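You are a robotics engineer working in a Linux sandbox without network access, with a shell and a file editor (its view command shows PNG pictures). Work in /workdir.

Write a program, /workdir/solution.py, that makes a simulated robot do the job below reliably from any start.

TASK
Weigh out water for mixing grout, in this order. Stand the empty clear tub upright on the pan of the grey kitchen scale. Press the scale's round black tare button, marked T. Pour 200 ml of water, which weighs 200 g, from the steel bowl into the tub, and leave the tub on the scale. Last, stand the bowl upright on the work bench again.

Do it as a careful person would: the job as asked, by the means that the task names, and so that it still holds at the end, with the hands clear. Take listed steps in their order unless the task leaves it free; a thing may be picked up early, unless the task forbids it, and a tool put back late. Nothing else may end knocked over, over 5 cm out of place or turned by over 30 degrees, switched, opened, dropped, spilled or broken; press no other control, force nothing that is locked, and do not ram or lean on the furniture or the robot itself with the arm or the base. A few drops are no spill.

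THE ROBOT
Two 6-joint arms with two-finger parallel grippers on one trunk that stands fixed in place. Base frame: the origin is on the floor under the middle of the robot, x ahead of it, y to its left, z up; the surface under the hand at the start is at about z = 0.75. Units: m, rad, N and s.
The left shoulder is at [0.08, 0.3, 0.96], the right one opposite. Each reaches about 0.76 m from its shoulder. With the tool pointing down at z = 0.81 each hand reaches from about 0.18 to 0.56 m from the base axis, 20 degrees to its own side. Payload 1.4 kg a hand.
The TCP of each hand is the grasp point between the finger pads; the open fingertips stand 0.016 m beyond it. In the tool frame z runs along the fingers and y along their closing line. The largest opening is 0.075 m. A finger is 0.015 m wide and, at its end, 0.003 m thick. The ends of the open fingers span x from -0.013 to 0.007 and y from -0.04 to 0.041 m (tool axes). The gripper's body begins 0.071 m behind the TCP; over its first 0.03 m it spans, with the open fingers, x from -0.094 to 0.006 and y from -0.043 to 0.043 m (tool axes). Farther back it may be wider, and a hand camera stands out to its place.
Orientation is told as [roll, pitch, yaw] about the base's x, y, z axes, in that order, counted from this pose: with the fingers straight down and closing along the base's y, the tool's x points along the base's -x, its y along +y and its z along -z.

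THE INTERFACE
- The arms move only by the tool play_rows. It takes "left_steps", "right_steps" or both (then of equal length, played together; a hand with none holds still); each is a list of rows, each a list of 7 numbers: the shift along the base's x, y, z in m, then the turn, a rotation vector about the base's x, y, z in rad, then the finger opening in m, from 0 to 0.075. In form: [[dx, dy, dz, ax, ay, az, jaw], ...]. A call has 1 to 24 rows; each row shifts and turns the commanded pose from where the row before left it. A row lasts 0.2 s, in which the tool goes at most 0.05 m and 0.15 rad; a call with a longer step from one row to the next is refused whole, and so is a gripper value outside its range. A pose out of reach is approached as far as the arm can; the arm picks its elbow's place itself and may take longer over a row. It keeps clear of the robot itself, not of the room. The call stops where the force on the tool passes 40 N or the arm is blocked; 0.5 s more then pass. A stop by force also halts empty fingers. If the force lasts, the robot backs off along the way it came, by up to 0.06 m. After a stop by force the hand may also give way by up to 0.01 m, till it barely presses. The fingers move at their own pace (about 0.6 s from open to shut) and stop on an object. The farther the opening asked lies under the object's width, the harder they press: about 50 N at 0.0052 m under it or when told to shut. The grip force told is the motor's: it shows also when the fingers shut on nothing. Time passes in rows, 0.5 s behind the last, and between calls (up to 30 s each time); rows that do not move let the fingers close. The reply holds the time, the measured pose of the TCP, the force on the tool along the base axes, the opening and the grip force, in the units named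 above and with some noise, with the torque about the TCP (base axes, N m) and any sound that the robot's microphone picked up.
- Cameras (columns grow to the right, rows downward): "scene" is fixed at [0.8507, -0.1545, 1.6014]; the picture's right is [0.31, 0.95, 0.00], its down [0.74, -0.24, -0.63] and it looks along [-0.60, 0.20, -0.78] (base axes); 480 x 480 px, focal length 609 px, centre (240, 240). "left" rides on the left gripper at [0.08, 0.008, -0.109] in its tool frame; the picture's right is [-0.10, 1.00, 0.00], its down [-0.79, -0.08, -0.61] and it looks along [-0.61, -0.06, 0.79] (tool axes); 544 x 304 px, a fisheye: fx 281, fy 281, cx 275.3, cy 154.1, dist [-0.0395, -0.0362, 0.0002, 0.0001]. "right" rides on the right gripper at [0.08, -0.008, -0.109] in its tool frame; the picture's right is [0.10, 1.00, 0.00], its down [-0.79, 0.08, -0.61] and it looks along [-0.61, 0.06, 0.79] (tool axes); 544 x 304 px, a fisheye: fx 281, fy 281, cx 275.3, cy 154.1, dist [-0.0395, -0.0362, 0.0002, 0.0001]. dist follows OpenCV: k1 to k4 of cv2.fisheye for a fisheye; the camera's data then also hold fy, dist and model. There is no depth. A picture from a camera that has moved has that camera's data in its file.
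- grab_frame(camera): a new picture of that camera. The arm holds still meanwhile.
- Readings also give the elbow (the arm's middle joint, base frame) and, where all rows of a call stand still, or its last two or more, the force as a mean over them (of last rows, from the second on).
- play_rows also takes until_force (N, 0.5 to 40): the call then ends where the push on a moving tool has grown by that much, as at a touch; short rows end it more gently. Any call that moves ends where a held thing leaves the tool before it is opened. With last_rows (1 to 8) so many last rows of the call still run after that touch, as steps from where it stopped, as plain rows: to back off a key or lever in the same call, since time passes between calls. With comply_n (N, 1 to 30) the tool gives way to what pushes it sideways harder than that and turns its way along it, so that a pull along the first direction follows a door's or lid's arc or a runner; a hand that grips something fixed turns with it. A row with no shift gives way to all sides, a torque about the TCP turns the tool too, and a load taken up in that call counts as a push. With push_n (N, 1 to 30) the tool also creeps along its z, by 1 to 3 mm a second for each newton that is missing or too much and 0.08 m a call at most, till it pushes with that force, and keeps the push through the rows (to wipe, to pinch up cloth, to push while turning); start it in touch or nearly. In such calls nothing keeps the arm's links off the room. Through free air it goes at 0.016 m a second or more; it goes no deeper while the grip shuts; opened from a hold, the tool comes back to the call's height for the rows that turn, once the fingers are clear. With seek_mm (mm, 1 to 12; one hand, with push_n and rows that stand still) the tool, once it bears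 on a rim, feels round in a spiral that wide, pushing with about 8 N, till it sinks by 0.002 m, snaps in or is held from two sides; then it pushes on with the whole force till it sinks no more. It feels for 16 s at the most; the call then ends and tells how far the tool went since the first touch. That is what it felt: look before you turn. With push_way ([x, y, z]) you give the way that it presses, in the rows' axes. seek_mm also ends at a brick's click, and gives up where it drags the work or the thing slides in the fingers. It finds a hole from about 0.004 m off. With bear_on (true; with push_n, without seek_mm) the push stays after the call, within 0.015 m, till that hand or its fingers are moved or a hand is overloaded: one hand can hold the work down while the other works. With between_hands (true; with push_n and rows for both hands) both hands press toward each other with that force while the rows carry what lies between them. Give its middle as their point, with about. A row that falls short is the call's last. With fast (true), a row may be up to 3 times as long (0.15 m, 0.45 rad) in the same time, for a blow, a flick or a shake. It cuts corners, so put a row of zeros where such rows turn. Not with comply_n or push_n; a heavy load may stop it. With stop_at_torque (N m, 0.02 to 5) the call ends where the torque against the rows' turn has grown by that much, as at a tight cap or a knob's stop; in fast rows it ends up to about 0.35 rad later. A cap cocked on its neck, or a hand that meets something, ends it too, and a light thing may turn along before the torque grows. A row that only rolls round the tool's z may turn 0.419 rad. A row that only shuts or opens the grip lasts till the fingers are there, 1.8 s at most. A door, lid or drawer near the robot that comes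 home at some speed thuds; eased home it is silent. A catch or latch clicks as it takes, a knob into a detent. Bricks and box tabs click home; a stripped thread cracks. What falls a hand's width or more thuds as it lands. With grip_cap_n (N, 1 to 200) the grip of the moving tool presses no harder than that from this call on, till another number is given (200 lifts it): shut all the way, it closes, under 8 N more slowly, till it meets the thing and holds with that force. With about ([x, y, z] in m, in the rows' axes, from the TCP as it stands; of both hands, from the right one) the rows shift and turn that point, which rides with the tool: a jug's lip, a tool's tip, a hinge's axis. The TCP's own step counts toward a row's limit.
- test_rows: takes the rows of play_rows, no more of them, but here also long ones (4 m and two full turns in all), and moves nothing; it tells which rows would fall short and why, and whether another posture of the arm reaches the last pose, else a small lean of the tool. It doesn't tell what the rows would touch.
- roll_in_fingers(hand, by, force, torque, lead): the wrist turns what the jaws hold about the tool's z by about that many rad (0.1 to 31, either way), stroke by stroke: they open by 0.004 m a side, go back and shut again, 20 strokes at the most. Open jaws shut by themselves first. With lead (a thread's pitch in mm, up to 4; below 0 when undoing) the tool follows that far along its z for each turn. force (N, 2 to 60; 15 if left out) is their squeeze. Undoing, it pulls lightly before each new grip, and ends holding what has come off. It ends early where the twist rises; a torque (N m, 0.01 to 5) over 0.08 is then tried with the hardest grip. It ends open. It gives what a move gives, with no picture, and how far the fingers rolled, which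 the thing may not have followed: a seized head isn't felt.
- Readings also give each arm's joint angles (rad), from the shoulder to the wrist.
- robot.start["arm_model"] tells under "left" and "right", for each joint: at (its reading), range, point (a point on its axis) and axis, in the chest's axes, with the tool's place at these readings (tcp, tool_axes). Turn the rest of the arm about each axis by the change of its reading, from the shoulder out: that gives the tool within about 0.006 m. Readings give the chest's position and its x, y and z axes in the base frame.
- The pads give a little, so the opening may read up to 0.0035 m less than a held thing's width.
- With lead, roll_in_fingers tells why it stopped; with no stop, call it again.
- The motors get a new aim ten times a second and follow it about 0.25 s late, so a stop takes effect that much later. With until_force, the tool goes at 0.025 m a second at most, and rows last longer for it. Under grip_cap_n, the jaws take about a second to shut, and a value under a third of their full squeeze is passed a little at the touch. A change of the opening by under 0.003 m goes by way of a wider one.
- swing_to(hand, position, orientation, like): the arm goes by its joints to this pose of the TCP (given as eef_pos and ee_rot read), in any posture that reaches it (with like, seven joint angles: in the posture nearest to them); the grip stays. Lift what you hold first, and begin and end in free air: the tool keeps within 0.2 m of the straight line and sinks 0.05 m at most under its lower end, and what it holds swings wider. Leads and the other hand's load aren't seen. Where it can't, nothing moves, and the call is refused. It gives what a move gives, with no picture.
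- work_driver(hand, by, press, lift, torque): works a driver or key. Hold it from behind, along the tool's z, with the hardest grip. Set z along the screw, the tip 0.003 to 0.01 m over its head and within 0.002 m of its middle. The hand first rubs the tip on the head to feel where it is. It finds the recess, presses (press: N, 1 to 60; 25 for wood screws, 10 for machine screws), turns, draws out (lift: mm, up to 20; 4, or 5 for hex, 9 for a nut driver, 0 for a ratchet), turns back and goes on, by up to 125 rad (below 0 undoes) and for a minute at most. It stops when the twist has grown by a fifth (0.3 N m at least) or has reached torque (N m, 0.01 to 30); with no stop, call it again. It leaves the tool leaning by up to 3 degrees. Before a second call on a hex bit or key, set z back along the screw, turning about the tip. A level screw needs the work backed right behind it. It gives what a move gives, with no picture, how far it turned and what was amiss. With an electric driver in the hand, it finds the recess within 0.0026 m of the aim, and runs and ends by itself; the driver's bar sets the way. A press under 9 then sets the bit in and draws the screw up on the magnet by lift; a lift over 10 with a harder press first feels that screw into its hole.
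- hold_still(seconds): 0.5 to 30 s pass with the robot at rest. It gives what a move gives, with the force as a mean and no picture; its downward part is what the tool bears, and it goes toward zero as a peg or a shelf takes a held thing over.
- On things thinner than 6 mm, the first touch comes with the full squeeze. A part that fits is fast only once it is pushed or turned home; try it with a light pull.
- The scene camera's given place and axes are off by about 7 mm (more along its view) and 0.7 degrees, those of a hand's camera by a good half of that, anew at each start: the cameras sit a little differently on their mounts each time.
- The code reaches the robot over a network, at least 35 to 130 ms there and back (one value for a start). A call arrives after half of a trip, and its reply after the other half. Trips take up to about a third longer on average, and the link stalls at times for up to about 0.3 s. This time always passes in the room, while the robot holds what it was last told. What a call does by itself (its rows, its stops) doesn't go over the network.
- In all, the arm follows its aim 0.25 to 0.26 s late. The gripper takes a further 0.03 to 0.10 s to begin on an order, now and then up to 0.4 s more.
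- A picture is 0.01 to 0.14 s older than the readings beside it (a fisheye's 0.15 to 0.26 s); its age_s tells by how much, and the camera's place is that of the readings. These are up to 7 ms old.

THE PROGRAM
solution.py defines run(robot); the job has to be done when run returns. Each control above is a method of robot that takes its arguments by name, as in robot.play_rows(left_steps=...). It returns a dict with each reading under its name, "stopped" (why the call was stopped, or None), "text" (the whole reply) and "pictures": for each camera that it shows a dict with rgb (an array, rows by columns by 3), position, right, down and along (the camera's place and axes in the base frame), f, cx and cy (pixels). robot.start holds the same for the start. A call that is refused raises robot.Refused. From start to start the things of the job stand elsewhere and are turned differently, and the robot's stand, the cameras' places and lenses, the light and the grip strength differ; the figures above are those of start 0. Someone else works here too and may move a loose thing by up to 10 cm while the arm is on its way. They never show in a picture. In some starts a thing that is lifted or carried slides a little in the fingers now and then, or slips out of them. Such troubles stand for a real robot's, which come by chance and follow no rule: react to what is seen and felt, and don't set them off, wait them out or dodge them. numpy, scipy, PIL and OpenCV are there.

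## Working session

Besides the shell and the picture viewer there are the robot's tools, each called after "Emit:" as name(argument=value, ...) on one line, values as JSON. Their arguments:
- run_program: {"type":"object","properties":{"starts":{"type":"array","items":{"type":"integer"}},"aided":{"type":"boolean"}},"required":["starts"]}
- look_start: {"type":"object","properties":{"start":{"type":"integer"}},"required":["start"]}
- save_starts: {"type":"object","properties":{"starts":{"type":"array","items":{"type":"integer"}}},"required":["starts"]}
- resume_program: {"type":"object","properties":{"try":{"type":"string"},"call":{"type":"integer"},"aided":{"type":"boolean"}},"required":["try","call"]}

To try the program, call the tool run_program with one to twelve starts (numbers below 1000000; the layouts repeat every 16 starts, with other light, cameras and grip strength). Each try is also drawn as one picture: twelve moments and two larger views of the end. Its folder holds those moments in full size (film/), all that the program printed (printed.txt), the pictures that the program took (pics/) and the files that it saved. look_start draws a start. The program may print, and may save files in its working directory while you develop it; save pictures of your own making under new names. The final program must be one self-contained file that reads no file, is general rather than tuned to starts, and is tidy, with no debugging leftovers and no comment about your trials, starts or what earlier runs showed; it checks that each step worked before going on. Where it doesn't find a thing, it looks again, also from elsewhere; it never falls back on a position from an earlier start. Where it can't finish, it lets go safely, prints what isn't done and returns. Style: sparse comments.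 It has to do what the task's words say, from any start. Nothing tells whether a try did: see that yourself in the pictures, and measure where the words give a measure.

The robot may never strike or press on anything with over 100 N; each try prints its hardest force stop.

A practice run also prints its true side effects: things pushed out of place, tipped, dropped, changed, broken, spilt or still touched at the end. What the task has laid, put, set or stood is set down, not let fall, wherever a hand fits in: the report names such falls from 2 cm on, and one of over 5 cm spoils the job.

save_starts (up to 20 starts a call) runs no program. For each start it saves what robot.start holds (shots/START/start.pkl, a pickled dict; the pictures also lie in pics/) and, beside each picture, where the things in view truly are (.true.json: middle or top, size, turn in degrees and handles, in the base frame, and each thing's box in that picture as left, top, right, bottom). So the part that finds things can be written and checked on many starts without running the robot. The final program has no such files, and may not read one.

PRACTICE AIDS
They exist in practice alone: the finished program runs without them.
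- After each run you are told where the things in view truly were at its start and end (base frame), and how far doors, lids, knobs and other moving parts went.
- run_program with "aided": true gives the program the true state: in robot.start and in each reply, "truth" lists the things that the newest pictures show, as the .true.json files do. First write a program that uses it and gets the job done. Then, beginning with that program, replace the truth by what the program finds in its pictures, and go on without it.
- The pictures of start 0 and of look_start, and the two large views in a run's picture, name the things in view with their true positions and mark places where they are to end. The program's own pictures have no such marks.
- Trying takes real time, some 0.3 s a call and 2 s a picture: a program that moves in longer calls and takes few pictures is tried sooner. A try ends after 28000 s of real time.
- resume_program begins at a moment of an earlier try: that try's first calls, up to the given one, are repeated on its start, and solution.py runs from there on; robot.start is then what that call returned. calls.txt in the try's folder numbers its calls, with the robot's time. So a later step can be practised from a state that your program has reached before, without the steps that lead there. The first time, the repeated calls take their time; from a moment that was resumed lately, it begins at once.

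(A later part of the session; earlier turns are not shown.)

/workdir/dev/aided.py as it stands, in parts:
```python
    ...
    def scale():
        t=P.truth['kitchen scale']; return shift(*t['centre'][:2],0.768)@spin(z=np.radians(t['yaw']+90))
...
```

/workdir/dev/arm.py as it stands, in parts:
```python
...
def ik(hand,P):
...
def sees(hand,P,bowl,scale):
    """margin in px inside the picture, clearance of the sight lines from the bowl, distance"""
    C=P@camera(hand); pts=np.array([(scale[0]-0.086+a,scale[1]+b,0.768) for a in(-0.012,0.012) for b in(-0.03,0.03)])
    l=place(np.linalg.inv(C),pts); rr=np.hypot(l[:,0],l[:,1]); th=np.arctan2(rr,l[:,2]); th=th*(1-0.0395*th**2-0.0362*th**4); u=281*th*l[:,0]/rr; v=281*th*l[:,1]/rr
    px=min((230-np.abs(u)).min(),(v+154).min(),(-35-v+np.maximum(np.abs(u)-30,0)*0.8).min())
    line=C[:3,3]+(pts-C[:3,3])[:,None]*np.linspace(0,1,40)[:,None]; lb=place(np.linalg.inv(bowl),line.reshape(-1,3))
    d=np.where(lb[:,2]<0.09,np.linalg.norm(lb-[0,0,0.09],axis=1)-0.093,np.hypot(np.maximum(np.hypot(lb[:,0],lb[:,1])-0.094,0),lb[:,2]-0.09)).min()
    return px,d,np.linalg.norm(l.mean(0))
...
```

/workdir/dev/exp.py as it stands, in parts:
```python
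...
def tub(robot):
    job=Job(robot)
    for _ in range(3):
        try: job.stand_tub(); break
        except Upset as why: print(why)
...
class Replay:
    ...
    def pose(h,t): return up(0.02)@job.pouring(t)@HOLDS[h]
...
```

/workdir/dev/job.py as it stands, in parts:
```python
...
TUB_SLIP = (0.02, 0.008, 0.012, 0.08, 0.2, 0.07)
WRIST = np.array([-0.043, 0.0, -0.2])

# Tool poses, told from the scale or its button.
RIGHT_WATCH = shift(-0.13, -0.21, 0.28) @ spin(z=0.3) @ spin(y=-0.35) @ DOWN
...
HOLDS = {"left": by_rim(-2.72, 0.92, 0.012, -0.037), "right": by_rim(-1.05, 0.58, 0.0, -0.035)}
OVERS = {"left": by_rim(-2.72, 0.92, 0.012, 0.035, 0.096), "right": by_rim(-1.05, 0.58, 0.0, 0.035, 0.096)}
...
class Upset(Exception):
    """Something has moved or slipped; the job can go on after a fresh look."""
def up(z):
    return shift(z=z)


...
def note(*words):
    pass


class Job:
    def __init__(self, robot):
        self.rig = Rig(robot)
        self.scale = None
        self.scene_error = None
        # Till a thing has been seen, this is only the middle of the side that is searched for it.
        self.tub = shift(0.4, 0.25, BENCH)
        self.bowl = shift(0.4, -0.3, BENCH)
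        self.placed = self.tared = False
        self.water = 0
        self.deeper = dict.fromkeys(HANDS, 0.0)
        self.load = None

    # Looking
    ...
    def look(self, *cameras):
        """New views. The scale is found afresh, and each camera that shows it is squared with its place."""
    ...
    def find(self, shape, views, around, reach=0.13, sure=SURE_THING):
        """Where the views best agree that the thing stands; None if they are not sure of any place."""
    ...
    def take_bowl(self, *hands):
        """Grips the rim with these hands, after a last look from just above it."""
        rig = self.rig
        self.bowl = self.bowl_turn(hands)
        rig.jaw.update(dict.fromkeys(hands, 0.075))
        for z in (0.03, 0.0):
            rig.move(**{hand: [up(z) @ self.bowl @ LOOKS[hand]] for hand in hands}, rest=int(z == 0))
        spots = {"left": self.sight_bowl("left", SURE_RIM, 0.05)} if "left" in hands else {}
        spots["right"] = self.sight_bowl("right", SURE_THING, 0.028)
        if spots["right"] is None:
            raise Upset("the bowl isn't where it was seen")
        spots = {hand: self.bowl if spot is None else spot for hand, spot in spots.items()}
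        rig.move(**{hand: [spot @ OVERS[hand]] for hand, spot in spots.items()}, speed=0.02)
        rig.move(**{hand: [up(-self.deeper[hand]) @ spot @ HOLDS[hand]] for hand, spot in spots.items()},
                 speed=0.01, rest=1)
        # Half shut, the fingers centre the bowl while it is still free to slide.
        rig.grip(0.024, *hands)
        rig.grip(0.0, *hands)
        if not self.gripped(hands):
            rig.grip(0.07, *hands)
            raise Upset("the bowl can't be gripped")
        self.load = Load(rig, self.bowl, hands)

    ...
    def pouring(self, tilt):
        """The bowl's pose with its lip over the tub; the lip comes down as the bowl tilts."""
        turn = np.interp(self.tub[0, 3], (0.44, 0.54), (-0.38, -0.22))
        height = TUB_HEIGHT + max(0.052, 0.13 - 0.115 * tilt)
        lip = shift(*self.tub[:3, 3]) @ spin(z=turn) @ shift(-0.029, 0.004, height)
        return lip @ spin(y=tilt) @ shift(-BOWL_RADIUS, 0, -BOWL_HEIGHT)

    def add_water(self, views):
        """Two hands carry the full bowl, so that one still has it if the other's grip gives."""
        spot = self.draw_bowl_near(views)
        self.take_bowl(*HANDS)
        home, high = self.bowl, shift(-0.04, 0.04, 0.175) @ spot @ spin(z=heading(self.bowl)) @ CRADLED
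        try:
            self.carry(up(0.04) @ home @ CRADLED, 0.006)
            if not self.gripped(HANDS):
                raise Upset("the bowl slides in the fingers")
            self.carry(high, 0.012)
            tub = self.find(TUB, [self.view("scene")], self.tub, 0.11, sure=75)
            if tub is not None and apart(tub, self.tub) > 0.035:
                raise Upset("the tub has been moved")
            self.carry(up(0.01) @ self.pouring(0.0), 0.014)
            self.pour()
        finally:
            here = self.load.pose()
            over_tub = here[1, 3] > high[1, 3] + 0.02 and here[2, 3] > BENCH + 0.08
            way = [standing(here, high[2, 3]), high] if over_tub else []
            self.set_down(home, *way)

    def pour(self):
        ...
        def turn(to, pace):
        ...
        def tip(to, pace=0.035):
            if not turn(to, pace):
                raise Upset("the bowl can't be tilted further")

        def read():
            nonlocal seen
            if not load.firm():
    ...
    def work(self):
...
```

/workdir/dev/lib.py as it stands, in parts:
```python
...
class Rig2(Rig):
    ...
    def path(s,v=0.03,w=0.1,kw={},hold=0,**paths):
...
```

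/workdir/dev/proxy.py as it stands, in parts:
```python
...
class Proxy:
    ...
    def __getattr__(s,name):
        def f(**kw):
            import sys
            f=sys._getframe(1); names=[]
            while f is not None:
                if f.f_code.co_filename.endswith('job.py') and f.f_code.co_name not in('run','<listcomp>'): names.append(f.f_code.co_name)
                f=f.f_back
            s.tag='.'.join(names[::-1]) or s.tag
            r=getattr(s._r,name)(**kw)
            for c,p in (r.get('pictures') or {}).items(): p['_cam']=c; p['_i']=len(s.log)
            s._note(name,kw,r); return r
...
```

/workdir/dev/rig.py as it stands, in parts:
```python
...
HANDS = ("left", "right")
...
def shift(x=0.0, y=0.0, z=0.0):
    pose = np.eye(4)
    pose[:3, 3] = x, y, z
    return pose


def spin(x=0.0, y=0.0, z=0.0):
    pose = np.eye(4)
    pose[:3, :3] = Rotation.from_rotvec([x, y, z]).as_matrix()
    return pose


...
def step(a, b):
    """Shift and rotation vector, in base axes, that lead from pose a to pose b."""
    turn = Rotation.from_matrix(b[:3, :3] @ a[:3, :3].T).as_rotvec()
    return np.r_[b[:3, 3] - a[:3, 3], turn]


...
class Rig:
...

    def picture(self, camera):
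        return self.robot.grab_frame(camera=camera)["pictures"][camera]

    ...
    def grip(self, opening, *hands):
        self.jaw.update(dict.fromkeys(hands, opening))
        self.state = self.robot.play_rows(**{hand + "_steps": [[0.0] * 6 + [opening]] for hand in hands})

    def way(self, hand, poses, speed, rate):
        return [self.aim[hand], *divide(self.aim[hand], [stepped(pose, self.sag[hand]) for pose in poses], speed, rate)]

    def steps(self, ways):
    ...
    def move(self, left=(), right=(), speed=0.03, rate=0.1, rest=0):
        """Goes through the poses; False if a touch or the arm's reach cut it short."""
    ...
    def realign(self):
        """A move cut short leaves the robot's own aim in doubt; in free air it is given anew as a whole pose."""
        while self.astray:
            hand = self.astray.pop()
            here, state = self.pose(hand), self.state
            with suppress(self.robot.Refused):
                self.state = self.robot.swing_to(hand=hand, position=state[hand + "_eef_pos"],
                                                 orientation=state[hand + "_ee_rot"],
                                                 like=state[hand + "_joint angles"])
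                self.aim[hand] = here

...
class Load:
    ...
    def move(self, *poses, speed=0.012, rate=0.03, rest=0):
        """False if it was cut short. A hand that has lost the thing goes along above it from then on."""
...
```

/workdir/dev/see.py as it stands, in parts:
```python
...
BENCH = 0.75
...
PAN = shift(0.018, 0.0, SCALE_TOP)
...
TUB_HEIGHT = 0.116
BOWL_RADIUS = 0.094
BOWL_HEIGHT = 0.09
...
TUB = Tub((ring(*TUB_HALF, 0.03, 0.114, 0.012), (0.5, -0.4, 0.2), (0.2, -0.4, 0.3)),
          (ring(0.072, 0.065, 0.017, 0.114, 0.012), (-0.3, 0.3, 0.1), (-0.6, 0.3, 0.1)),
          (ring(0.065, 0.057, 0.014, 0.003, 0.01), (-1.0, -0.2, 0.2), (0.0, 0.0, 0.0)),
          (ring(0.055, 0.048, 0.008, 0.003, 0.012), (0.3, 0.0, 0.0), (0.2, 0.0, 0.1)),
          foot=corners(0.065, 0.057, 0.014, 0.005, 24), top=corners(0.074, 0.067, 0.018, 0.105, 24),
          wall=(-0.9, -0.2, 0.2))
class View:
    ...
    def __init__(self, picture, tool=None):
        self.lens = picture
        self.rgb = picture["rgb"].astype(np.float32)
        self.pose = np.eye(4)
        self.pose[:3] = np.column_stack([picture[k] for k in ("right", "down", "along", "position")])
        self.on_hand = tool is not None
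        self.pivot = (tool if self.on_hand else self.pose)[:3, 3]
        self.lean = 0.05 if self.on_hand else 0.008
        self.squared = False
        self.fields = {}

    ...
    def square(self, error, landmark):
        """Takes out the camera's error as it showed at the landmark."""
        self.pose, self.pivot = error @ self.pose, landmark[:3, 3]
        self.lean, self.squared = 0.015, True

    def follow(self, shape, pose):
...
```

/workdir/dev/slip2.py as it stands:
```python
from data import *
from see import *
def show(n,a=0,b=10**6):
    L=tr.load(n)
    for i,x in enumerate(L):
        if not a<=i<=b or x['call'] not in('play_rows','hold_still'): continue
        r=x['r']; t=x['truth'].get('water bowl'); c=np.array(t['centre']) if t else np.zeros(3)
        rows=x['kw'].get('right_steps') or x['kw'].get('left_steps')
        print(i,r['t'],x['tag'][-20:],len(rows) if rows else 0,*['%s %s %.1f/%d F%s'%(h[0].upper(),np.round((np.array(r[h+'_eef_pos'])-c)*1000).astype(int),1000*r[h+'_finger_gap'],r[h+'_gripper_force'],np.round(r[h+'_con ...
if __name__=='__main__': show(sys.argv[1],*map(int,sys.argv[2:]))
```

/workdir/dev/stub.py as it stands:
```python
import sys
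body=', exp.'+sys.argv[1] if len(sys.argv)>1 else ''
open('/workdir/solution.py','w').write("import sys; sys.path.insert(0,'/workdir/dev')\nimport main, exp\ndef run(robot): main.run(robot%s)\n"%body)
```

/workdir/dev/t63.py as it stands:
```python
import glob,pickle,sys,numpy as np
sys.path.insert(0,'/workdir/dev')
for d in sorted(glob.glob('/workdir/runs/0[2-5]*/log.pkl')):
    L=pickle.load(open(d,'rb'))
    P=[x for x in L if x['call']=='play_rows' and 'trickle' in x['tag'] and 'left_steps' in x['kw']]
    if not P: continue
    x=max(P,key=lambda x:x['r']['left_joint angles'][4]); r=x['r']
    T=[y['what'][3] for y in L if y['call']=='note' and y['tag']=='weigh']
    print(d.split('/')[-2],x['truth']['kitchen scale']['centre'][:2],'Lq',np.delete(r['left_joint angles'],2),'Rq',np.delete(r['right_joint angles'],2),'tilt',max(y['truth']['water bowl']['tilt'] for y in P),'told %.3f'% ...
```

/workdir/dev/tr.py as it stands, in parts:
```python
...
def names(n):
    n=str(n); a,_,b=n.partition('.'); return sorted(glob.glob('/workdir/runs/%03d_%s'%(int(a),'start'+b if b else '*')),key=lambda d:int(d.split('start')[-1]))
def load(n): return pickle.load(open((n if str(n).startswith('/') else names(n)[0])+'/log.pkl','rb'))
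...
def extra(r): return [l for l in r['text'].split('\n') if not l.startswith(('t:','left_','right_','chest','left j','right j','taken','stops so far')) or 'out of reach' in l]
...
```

```bash
cd /workdir; cp dev/see.py dev/old/see_v3.py; python - <<'E'
def edit(p,*pairs):
    s=open(p).read()
    for a,b in pairs:
        assert s.count(a)==1,a
        s=s.replace(a,b)
    open(p,'w').write(s)
edit('dev/see.py',
('''        self.squared = False
''','''        self.squared, self.error = False, np.eye(4)
'''),
('''        self.lean, self.squared = 0.015, True
''','''        self.lean, self.squared, self.error = 0.015, True, error
'''))
edit('dev/rig.py',
('''    def picture(self, camera):
''','''    def joints(self, hand):
        return self.state[hand + "_joint angles"]

    def picture(self, camera):
'''),
('''                                                 orientation=state[hand + "_ee_rot"],
                                                 like=state[hand + "_joint angles"])
''','''                                                 orientation=state[hand + "_ee_rot"], like=self.joints(hand))
'''))
edit('dev/job.py',
('''        self.deeper = dict.fromkeys(HANDS, 0.0)
''','''        self.deeper = dict.fromkeys(HANDS, 0.0)
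        self.slant = dict.fromkeys(HANDS, 0.0)
'''),
('''        rig.move(**{hand: [spot @ OVERS[hand]] for hand, spot in spots.items()}, speed=0.02)
        rig.move(**{hand: [up(-self.deeper[hand]) @ spot @ HOLDS[hand]] for hand, spot in spots.items()},
                 speed=0.01, rest=1)
''','''        slants = {hand: spin(y=-self.slant[hand]) for hand in hands}
        rig.move(**{hand: [spots[hand] @ OVERS[hand] @ slants[hand]] for hand in hands}, speed=0.02)
        rig.move(**{hand: [up(-self.deeper[hand]) @ spots[hand] @ HOLDS[hand] @ slants[hand]] for hand in hands},
                 speed=0.01, rest=1)
'''),
('''    def add_water(self, views):
        """Two hands carry the full bowl, so that one still has it if the other's grip gives."""
''','''    def gauge_wrists(self, views):
        """A wrist that is bent further than it reads has less bend left for the pour, so its hold is slanted."""
        for hand, view in zip(HANDS, views):
            swing = self.rig.joints(hand)[0]
            bend = step(np.eye(4), view.error)[3:] @ (np.sin(swing), np.cos(swing), 0.0)
            self.slant[hand] = max(self.slant[hand], min(bend, 0.1))
        note("slant", dict(self.slant))

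    def add_water(self, views):
        """Two hands carry the full bowl, so that one still has it if the other's grip gives."""
        self.gauge_wrists(views[1:])
'''),
('''            if not turn(to, pace):
                raise Upset("the bowl can't be tilted further")
''','''            if not turn(to, pace):
                spent = [hand for hand in HANDS if rig.joints(hand)[4] > WRIST_END]
                self.slant.update({hand: min(self.slant[hand] + 0.06, 0.18) for hand in spent})
                raise Upset("the bowl can't be tilted further")
'''),
('''WRIST = np.array([-0.043, 0.0, -0.2])
''','''WRIST = np.array([-0.043, 0.0, -0.2])
WRIST_END = 1.33
'''))
edit('dev/proxy.py',
('''            import sys
            f=sys._getframe(1)''','''            import sys
            if len(s.log)>430: raise RuntimeError('dev guard: too many calls')
            f=sys._getframe(1)'''))
E
cat >> dev/exp.py <<'E'
def react(robot):
    Job.gauge_wrists=lambda self,views: None
    job=Job(robot); job.rig.jaw={'left':0.0,'right':0.0}; job.deeper['left']=-0.012
    views=job.look('scene','left','right'); job.tub=job.find(TUB,views,job.scale@PAN); job.tared=True
    for _ in range(2):
        try: job.work(); break
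        except Upset as why: print(why,job.slant,job.water)
E
python dev/stub.py
```

```text
(no output)
```

Emit:
run_program(starts=[5015,31415,5012], aided=true)

```text
start 5015: the program ran to its end; ended at 187 s after 149 calls; force stops 0; side effects: none; picture: runs/056_start5015/film.png
truly, at the start (base frame, m): reject tub middle [0.396, 0.247, 0.808], turned 101.0 degrees; kitchen scale pan top [0.488, -0.07, 0.768], turned -90.0 degrees; kitchen scale tare button middle [0.384, -0.125, 0.769], slid to -0.0 (shut 0.0, open 0.002); water bowl middle [0.391, -0.335, 0.795], turned 73.0 degrees; work bench top [0.648, 0.137, 0.75], turned -90.0 degrees; kitchen scale middle [0.47, -0.07, 0.759], turned -90.0 degrees; sponge middle [0.615, -0.425, 0.766]; mosaic sample board middle [0.645, -0.255, 0.756], turned -90.0 degrees; red cover mould middle [0.718, 0.235, 0.754], turned -90.0 degrees; marble tile middle [0.687, 0.489, 0.756], turned 97.0 degrees; marble tile middle [0.681, 0.54, 0.756], turned 7.0 degrees; marble tile middle [0.738, 0.495, 0.756], turned 97.0 degrees; marble tile middle [0.675, 0.591, 0.756], turned -83.0 degrees; marble tile middle [0.731, 0.546, 0.756], turned 97.0 degrees
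truly, at the end (base frame, m): reject tub middle [0.485, -0.067, 0.826], turned 90.0 degrees; kitchen scale pan top [0.488, -0.07, 0.768], turned -90.0 degrees; kitchen scale tare button middle [0.384, -0.125, 0.769], slid to -0.0 (shut 0.0, open 0.002); water bowl middle [0.392, -0.326, 0.795], turned 56.0 degrees; work bench top [0.648, 0.137, 0.75], turned -90.0 degrees; kitchen scale middle [0.47, -0.07, 0.759], turned -90.0 degrees; sponge middle [0.615, -0.425, 0.766]; mosaic sample board middle [0.645, -0.255, 0.756], turned -90.0 degrees; red cover mould middle [0.718, 0.235, 0.754], turned -90.0 degrees
truly, parts that move: kitchen scale tare button slides from 0 (shut) to 2 (open) mm: -0 at the start, -0 to 1 on the way, -0 at the end
The scale shows 199 g.

start 31415: the program ran to its end; ended at 178 s after 149 calls; force stops 0; side effects: none; picture: runs/056_start31415/film.png
truly, at the start (base frame, m): reject tub middle [0.396, 0.247, 0.808], turned 101.0 degrees; kitchen scale pan top [0.488, -0.07, 0.768], turned -90.0 degrees; kitchen scale tare button middle [0.384, -0.125, 0.769], slid to -0.0 (shut 0.0, open 0.002); water bowl middle [0.391, -0.335, 0.795], turned 73.0 degrees; work bench top [0.648, 0.137, 0.75], turned -90.0 degrees; kitchen scale middle [0.47, -0.07, 0.759], turned -90.0 degrees; sponge middle [0.615, -0.425, 0.766]; mosaic sample board middle [0.645, -0.255, 0.756], turned -90.0 degrees; red cover mould middle [0.718, 0.235, 0.754], turned -90.0 degrees; marble tile middle [0.687, 0.489, 0.756], turned 97.0 degrees; marble tile middle [0.681, 0.54, 0.756], turned 7.0 degrees; marble tile middle [0.738, 0.495, 0.756], turned 97.0 degrees; marble tile middle [0.675, 0.591, 0.756], turned -83.0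 degrees; marble tile middle [0.731, 0.546, 0.756], turned 97.0 degrees
truly, at the end (base frame, m): reject tub middle [0.485, -0.066, 0.826], turned 90.0 degrees; kitchen scale pan top [0.488, -0.07, 0.768], turned -90.0 degrees; kitchen scale tare button middle [0.384, -0.125, 0.769], slid to -0.0 (shut 0.0, open 0.002); water bowl middle [0.376, -0.312, 0.795], turned 75.0 degrees; work bench top [0.648, 0.137, 0.75], turned -90.0 degrees; kitchen scale middle [0.47, -0.07, 0.759], turned -90.0 degrees; red cover mould middle [0.718, 0.235, 0.754], turned -90.0 degrees; sponge middle [0.615, -0.425, 0.766]; mosaic sample board middle [0.645, -0.255, 0.756], turned -90.0 degrees
truly, parts that move: kitchen scale tare button slides from 0 (shut) to 2 (open) mm: -0 at the start, -0 to 2 on the way, -0 at the end
The scale shows 197 g.

start 5012: the program ran to its end; ended at 178 s after 148 calls; force stops 0; side effects: none; picture: runs/056_start5012/film.png
truly, at the start (base frame, m): reject tub middle [0.455, 0.301, 0.808], turned 71.0 degrees; kitchen scale pan top [0.538, -0.02, 0.768], turned -90.0 degrees; kitchen scale tare button middle [0.434, -0.075, 0.769], slid to -0.0 (shut 0.0, open 0.002); water bowl middle [0.423, -0.332, 0.795], turned 175.0 degrees; work bench top [0.698, 0.187, 0.75], turned -90.0 degrees; sponge middle [0.665, -0.375, 0.766]; kitchen scale middle [0.52, -0.02, 0.759], turned -90.0 degrees; mosaic sample board middle [0.695, -0.205, 0.756], turned -90.0 degrees; red cover mould middle [0.768, 0.285, 0.754], turned -90.0 degrees; marble tile middle [0.737, 0.539, 0.756], turned 97.0 degrees
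truly, at the end (base frame, m): reject tub middle [0.533, -0.02, 0.826], turned 92.0 degrees; kitchen scale pan top [0.538, -0.02, 0.768], turned -90.0 degrees; kitchen scale tare button middle [0.434, -0.075, 0.769], slid to -0.0 (shut 0.0, open 0.002); water bowl middle [0.429, -0.264, 0.795], turned 171.0 degrees; work bench top [0.698, 0.187, 0.75], turned -90.0 degrees; kitchen scale middle [0.52, -0.02, 0.759], turned -90.0 degrees; red cover mould middle [0.768, 0.285, 0.754], turned -90.0 degrees; sponge middle [0.665, -0.375, 0.766]; mosaic sample board middle [0.695, -0.205, 0.756], turned -90.0 degrees
truly, parts that move: kitchen scale tare button slides from 0 (shut) to 2 (open) mm: -0 at the start, -0 to 1 on the way, -0 at the end
The scale shows 201 g.
```

```bash
cd /workdir; python dev/t65.py | tail -3; python dev/t63.py | tail -3; python - <<'E'
import sys; sys.path.insert(0,'/workdir/dev')
import tr, numpy as np
for d in tr.names(56):
    L=tr.load(d); print(d)
    for i,x in enumerate(L):
        if x['call']=='note' and x['tag'] in('upset','slant'): print('  ',i,x['what'])
        if x['call']=='play_rows' and tr.extra(x['r']): print('  ',i,x['r']['t'],x['tag'][-25:],[l[:150] for l in tr.extra(x['r'])])
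    P=[x['r']['left_joint angles'][3] for x in L if x['call']=='play_rows' and 'add_water' in x['tag']]
    print('   least left elbow',min(P), 'likeness',np.round(min(x['what'][1] for x in L if x['call']=='note' and x['tag']=='weigh'),2), [x['what'][2] for x in L if x['call']=='note' and x['tag']=='weigh'])
E
python dev/slip2.py 56.5015 96 118 | cut -c1-200; python dev/stub.py react
```

```text
056_start31415   d 0.086 read [-96 -10  42] true~ [-101    2   30] gap 17 Fz 1 lip [-20   7  58] low -21 q4 1.28
056_start5012    d 0.055 read [-92 -25  30] true~ [-96 -18  23] gap 16 Fz 3 lip [-10   7  48] low -38 q4 1.20
056_start5015    d 0.073 read [-92 -29  34] true~ [-96 -19  25] gap 17 Fz 2 lip [-5 -7 50] low -27 q4 1.22
056_start31415 [0.47, -0.07] Lq [ 0.754  0.518  1.023  1.283  0.892 -0.382] Rq [0.304 0.529 1.342 1.22  1.112 0.278] tilt 39 told 0.742 maxF 21
056_start5012 [0.52, -0.02] Lq [ 0.639  0.569  1.007  1.204  0.942 -0.389] Rq [0.358 0.892 0.752 1.47  1.162 0.344] tilt 39 told 0.713 maxF 19
056_start5015 [0.47, -0.07] Lq [ 0.778  0.59   0.942  1.216  0.946 -0.283] Rq [0.276 0.524 1.384 1.192 1.138 0.339] tilt 39 told 0.742 maxF 22
/workdir/runs/056_start5012
   59 58.4 finish.work.tare.press ['heard: click']
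   71 [{'left': np.float64(0.054286144110409634), 'right': 0.0}]
   106 105.9 .work.add_water.take_bowl ['stopped in row 1 (left hand): the held thing left the tool; the commanded pose is now the measured one']
   206 178.0 finish.work.watch ['left hand out of reach, approached as far as the arm can: row 10 (row 10: joint 4 at its end (1 is at the shoulder); short by 0.011 m and 0.052 rad)']
   least left elbow 1.007 likeness 0.93 [0, 0, 0, 14, 45, 61, 72, 78, 90, 107, 124, 139, 151, 166, 177, 183, 187, 189, 197, 192, 192, 192, 192, 197, 201]
/workdir/runs/056_start5015
   58 58.8 finish.work.tare.press ['heard: click']
   70 [{'left': np.float64(0.07208382319953358), 'right': 0.0}]
   105 107.0 .work.add_water.take_bowl ['stopped in row 1 (left hand): the held thing left the tool; the commanded pose is now the measured one']
   least left elbow 0.833 likeness 0.93 [0, 0, 0, 0, 6, 36, 58, 74, 83, 95, 112, 127, 144, 156, 170, 181, 188, 180, 180, 180, 181, 183, 188, 193, 196, 199]
/workdir/runs/056_start31415
   60 58.2 finish.work.tare.press ['heard: click']
   72 [{'left': np.float64(0.08166176316283154), 'right': 0.0}]
   least left elbow 1.023 likeness 0.94 [0, 0, 0, 0, 4, 29, 50, 62, 73, 90, 105, 119, 131, 143, 155, 169, 184, 177, 177, 180, 183, 188, 191, 195, 197]
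97 98.7 .add_water.take_bowl 19 L [-59 121 138] 75.2/0 F[-5  9 -2] R [-16 -80 128] 74.9/0 F[0 1 1] [ 0.374 -0.303  0.795] 0
98 100.0 .add_water.take_bowl 3 L [-58 117 113] 75.2/0 F[1 0 2] R [-14 -81  99] 74.9/0 F[0 1 3] [ 0.374 -0.303  0.795] 0
103 103.1 .add_water.take_bowl 8 L [-98 -21 102] 75.2/0 F[-1  3  1] R [  9 -93  65] 74.9/0 F[5 0 0] [ 0.374 -0.303  0.795] 0
104 105.5 .add_water.take_bowl 9 L [-92 -29  34] 75.2/0 F[-4  6  2] R [ 11 -84   1] 74.9/0 F[0 0 2] [ 0.374 -0.303  0.795] 0
105 107.0 .add_water.take_bowl 1 L [-98 -26  43] 26.8/0 F[-2  2  2] R [  2 -77   0] 24.6/0 F[ 0 -1  0] [ 0.382 -0.31   0.795] 0 stopped in row 1 (left hand): the held thing left the tool; 
106 108.0 .add_water.take_bowl 1 L [-103  -13   42] 17.2/54 F[1 0 1] R [ -9 -77   3] 17.7/55 F[-2 -4  2] [ 0.396 -0.32   0.797] 3
107 110.2 work.add_water.carry 8 L [-102  -12   43] 16.6/55 F[-2  8 -1] R [-11 -77   1] 17.7/54 F[ 4 -2 -7] [ 0.38  -0.321  0.812] 0
108 111.8 work.add_water.carry 5 L [-102  -11   37] 16.6/54 F[-8 19  0] R [-10 -76   2] 17.4/55 F[ 2  0 -7] [ 0.388 -0.33   0.83 ] 3
109 115.3 work.add_water.carry 14 L [-102   -9   35] 16.5/55 F[-1  6 -2] R [ -9 -76   2] 17.4/55 F[ 2 -4 -9] [ 0.346 -0.294  0.963] 5
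110 116.3 work.add_water.carry 2 L [-102   -8   34] 16.5/55 F[ 0 -1 -1] R [-10 -75   1] 17.4/54 F[ 6 -8 -4] [ 0.343 -0.292  0.969] 5
113 121.3 work.add_water.carry 19 L [-97 -28  36] 16.1/55 F[ 0 -3  0] R [  9 -77   9] 17.3/54 F[-3 -4 -7] [ 0.388 -0.049  0.981] 6
114 122.1 work.add_water.carry 1 L [-96 -27  37] 16.0/54 F[-2  1 -5] R [ 10 -77   9] 17.3/55 F[-6 -4 -4] [ 0.388 -0.046  0.978] 6
115 125.9 _water.pour.tip.turn 15 L [-76 -34  64] 16.0/54 F[-10   8 -12] R [ 10 -77  -9] 17.2/55 F[ 0 -2 -2] [ 0.372 -0.035  0.966] 26
116 126.9 add_water.pour.carry 2 L [-77 -34  64] 16.0/54 F[-7  4 -9] R [ 10 -77  -9] 17.2/54 F[-2 -2 -2] [ 0.372 -0.035  0.966] 26
117 128.1 add_water.pour.carry 3 L [-75 -33  66] 16.1/55 F[-4  2 -7] R [ 11 -77  -8] 17.6/54 F[-8 -4 -2] [ 0.381 -0.041  0.956] 28
```

```bash
cd /workdir; cat > dev/t66.py <<'E'
from arm import *
from job import *
def pour(sx,sy,turn,tilt,back=-0.029,side=0.004):
    h=TUB_HEIGHT+max(0.052,0.13-0.115*tilt)+0.015
    return shift(sx+0.018,sy,BENCH+0.018)@spin(z=turn)@shift(back,side,h)@spin(y=tilt)@shift(-BOWL_RADIUS,0,-BOWL_HEIGHT)
for sx,sy in ((0.42,-0.02),(0.42,-0.07),(0.47,-0.02),(0.47,-0.07),(0.52,-0.02),(0.52,-0.07)):
    t0=np.interp(sx+0.018,(0.44,0.54),(-0.38,-0.22)); print(sx,sy,'turn %.2f'%t0)
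    for name,dt,back,side,sl in (('now',0,-0.029,0.004,0),('turn+.1',0.1,-0.029,0.004,0),('turn-.1',-0.1,-0.029,0.004,0),('back 1cm',0,-0.039,0.004,0),('right 1cm',0,-0.029,-0.006,0),('slantR .04',0,-0.029,0.004,0.04)):
        B=pour(sx,sy,t0+dt,0.7,back,side); R=HOLDS['right']@spin(y=-sl)
        ql=ik('left',B@HOLDS['left'])[0][0]; qr=ik('right',B@R)[0][0]
        v=[sees('right',pour(sx,sy,t0+dt,t,back,side)@R,pour(sx,sy,t0+dt,t,back,side),(sx,sy)) for t in (0.51,0.66)]
        print('   %-10s q4 L %.2f R %.2f  px %3.0f %3.0f  clear %3.0f %3.0f'%(name,ql[3],qr[3],v[0][0],v[1][0],1000*v[0][1],1000*v[1][1]))
E
python dev/t66.py
```

```text
0.42 -0.02 turn -0.38
   now        q4 L 1.20 R 0.98  px  17  41  clear  30  27
   turn+.1    q4 L 1.07 R 1.06  px  19  43  clear  27  24
   turn-.1    q4 L 1.35 R 0.90  px  16  40  clear  33  30
   back 1cm   q4 L 1.19 R 0.96  px  25  49  clear  29  26
   right 1cm  q4 L 1.18 R 0.98  px  20  43  clear  27  24
   slantR .04 q4 L 1.20 R 0.93  px  11  35  clear  32  28
0.42 -0.07 turn -0.38
   now        q4 L 1.15 R 1.03  px  17  41  clear  30  27
   turn+.1    q4 L 1.03 R 1.11  px  19  43  clear  27  24
   turn-.1    q4 L 1.28 R 0.95  px  16  40  clear  33  30
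   back 1cm   q4 L 1.13 R 1.01  px  25  49  clear  29  26
   right 1cm  q4 L 1.13 R 1.04  px  20  43  clear  27  24
   slantR .04 q4 L 1.15 R 0.98  px  11  35  clear  32  28
0.47 -0.02 turn -0.30
   now        q4 L 1.23 R 1.15  px  19  43  clear  28  25
   turn+.1    q4 L 1.10 R 1.25  px  17  43  clear  25  22
   turn-.1    q4 L 1.38 R 1.06  px  17  41  clear  30  27
   back 1cm   q4 L 1.21 R 1.13  px  27  49  clear  27  24
   right 1cm  q4 L 1.21 R 1.15  px  22  45  clear  25  22
   slantR .04 q4 L 1.23 R 1.10  px  12  36  clear  30  26
0.47 -0.07 turn -0.30
   now        q4 L 1.20 R 1.19  px  19  43  clear  28  25
   turn+.1    q4 L 1.08 R 1.29  px  17  43  clear  25  22
   turn-.1    q4 L 1.34 R 1.10  px  17  41  clear  30  27
   back 1cm   q4 L 1.17 R 1.17  px  27  49  clear  27  24
   right 1cm  q4 L 1.19 R 1.19  px  22  45  clear  25  22
   slantR .04 q4 L 1.20 R 1.13  px  12  36  clear  30  26
0.52 -0.02 turn -0.22
   now        q4 L 1.28 R 1.42  px  17  43  clear  26  22
   turn+.1    q4 L 1.16 R 1.58  px  16  41  clear  23  19
   turn-.1    q4 L 1.43 R 1.30  px  19  42  clear  28  25
   back 1cm   q4 L 1.25 R 1.37  px  26  47  clear  25  22
   right 1cm  q4 L 1.27 R 1.41  px  20  45  clear  23  19
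   slantR .04 q4 L 1.28 R 1.34  px  11  37  clear  27  24
0.52 -0.07 turn -0.22
   now        q4 L 1.30 R 1.43  px  17  43  clear  26  22
   turn+.1    q4 L 1.18 R 1.57  px  16  41  clear  23  19
   turn-.1    q4 L 1.45 R 1.31  px  19  42  clear  28  25
   back 1cm   q4 L 1.25 R 1.39  px  26  47  clear  25  22
   right 1cm  q4 L 1.30 R 1.43  px  20  45  clear  23  19
   slantR .04 q4 L 1.30 R 1.36  px  11  37  clear  27  24
```

```bash
cd /workdir; python - <<'E'
def edit(p,*pairs):
    s=open(p).read()
    for a,b in pairs:
        assert s.count(a)==1,a
        s=s.replace(a,b)
    open(p,'w').write(s)
edit('dev/rig.py',
('''[[0.0] * 6 + [opening]] for hand in hands})
''','''[[0.0] * 6 + [opening]] for hand in hands})
        if self.state["stopped"]:
            self.aim.update({hand: self.pose(hand) for hand in hands})
            self.astray.update(hands)
'''))
edit('dev/job.py',
('''        turn = np.interp(self.tub[0, 3], (0.44, 0.54), (-0.38, -0.22))
''','''        turn, ahead = (np.interp(self.tub[0, 3], (0.44, 0.54), ends) for ends in ((-0.38, -0.24), (-0.029, -0.039)))
'''),
('''shift(-0.029, 0.004, height)''','''shift(ahead, 0.004, height)'''),
('''        slants = {hand: spin(y=-self.slant[hand]) for hand in hands}
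''','''        # Slanted about where the rim crosses them, the fingers reach no deeper over it.
        slants = {hand: shift(z=-0.07) @ spin(y=-self.slant[hand]) @ shift(z=0.07) for hand in hands}
'''))
edit('dev/exp.py',("job.deeper['left']=-0.012","job.deeper['left']=-0.008; job.slant['left']=-0.04"))
E
python - <<'E'
import sys; sys.path.insert(0,'/workdir/dev')
from job import *
for s in (0,0.07): print(np.round((HOLDS['left']@shift(z=-0.07)@spin(y=-s)@shift(z=0.07))[:3,3],4))
E
python dev/stub.py react
```

```text
[-0.0736 -0.0461  0.053 ]
[-0.0731 -0.049   0.0569]
```

Emit:
resume_program(try="049_start5015", call=62, aided=true)

```text
start 5015: the program ran to its end; ended at 275 s after 179 calls; force stops 2, the hardest at 40 N; side effects: water bowl is still touched; picture: runs/057_start5015/film.png
truly, at the start (base frame, m): reject tub middle [0.396, 0.247, 0.808], turned 101.0 degrees; kitchen scale pan top [0.488, -0.07, 0.768], turned -90.0 degrees; kitchen scale tare button middle [0.384, -0.125, 0.769], slid to -0.0 (shut 0.0, open 0.002); water bowl middle [0.391, -0.335, 0.795], turned 73.0 degrees; work bench top [0.648, 0.137, 0.75], turned -90.0 degrees; kitchen scale middle [0.47, -0.07, 0.759], turned -90.0 degrees; sponge middle [0.615, -0.425, 0.766]; mosaic sample board middle [0.645, -0.255, 0.756], turned -90.0 degrees; red cover mould middle [0.718, 0.235, 0.754], turned -90.0 degrees; marble tile middle [0.687, 0.489, 0.756], turned 97.0 degrees; marble tile middle [0.681, 0.54, 0.756], turned 7.0 degrees; marble tile middle [0.738, 0.495, 0.756], turned 97.0 degrees; marble tile middle [0.675, 0.591, 0.756], turned -83.0 degrees; marble tile middle [0.731, 0.546, 0.756], turned 97.0 degrees
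truly, at the end (base frame, m): reject tub middle [0.486, -0.066, 0.826], turned 91.0 degrees; kitchen scale pan top [0.488, -0.07, 0.768], turned -90.0 degrees; kitchen scale tare button middle [0.384, -0.125, 0.769], slid to -0.0 (shut 0.0, open 0.002); water bowl middle [0.395, -0.338, 0.795], turned 44.0 degrees; work bench top [0.648, 0.137, 0.75], turned -90.0 degrees; sponge middle [0.615, -0.425, 0.766]; mosaic sample board middle [0.645, -0.255, 0.756], turned -90.0 degrees; kitchen scale middle [0.47, -0.07, 0.759], turned -90.0 degrees; marble chip middle [0.775, -0.285, 0.752], turned -20.0 degrees
truly, parts that move: kitchen scale tare button slides from 0 (shut) to 2 (open) mm: -0 at the start, -0 to 1.1 on the way, -0 at the end
the bowl can't be tilted further {'left': 0.019999999999999997, 'right': 0.0} 0
the bowl can't be tilted further {'left': 0.07999999999999999, 'right': 0.0} 160
```

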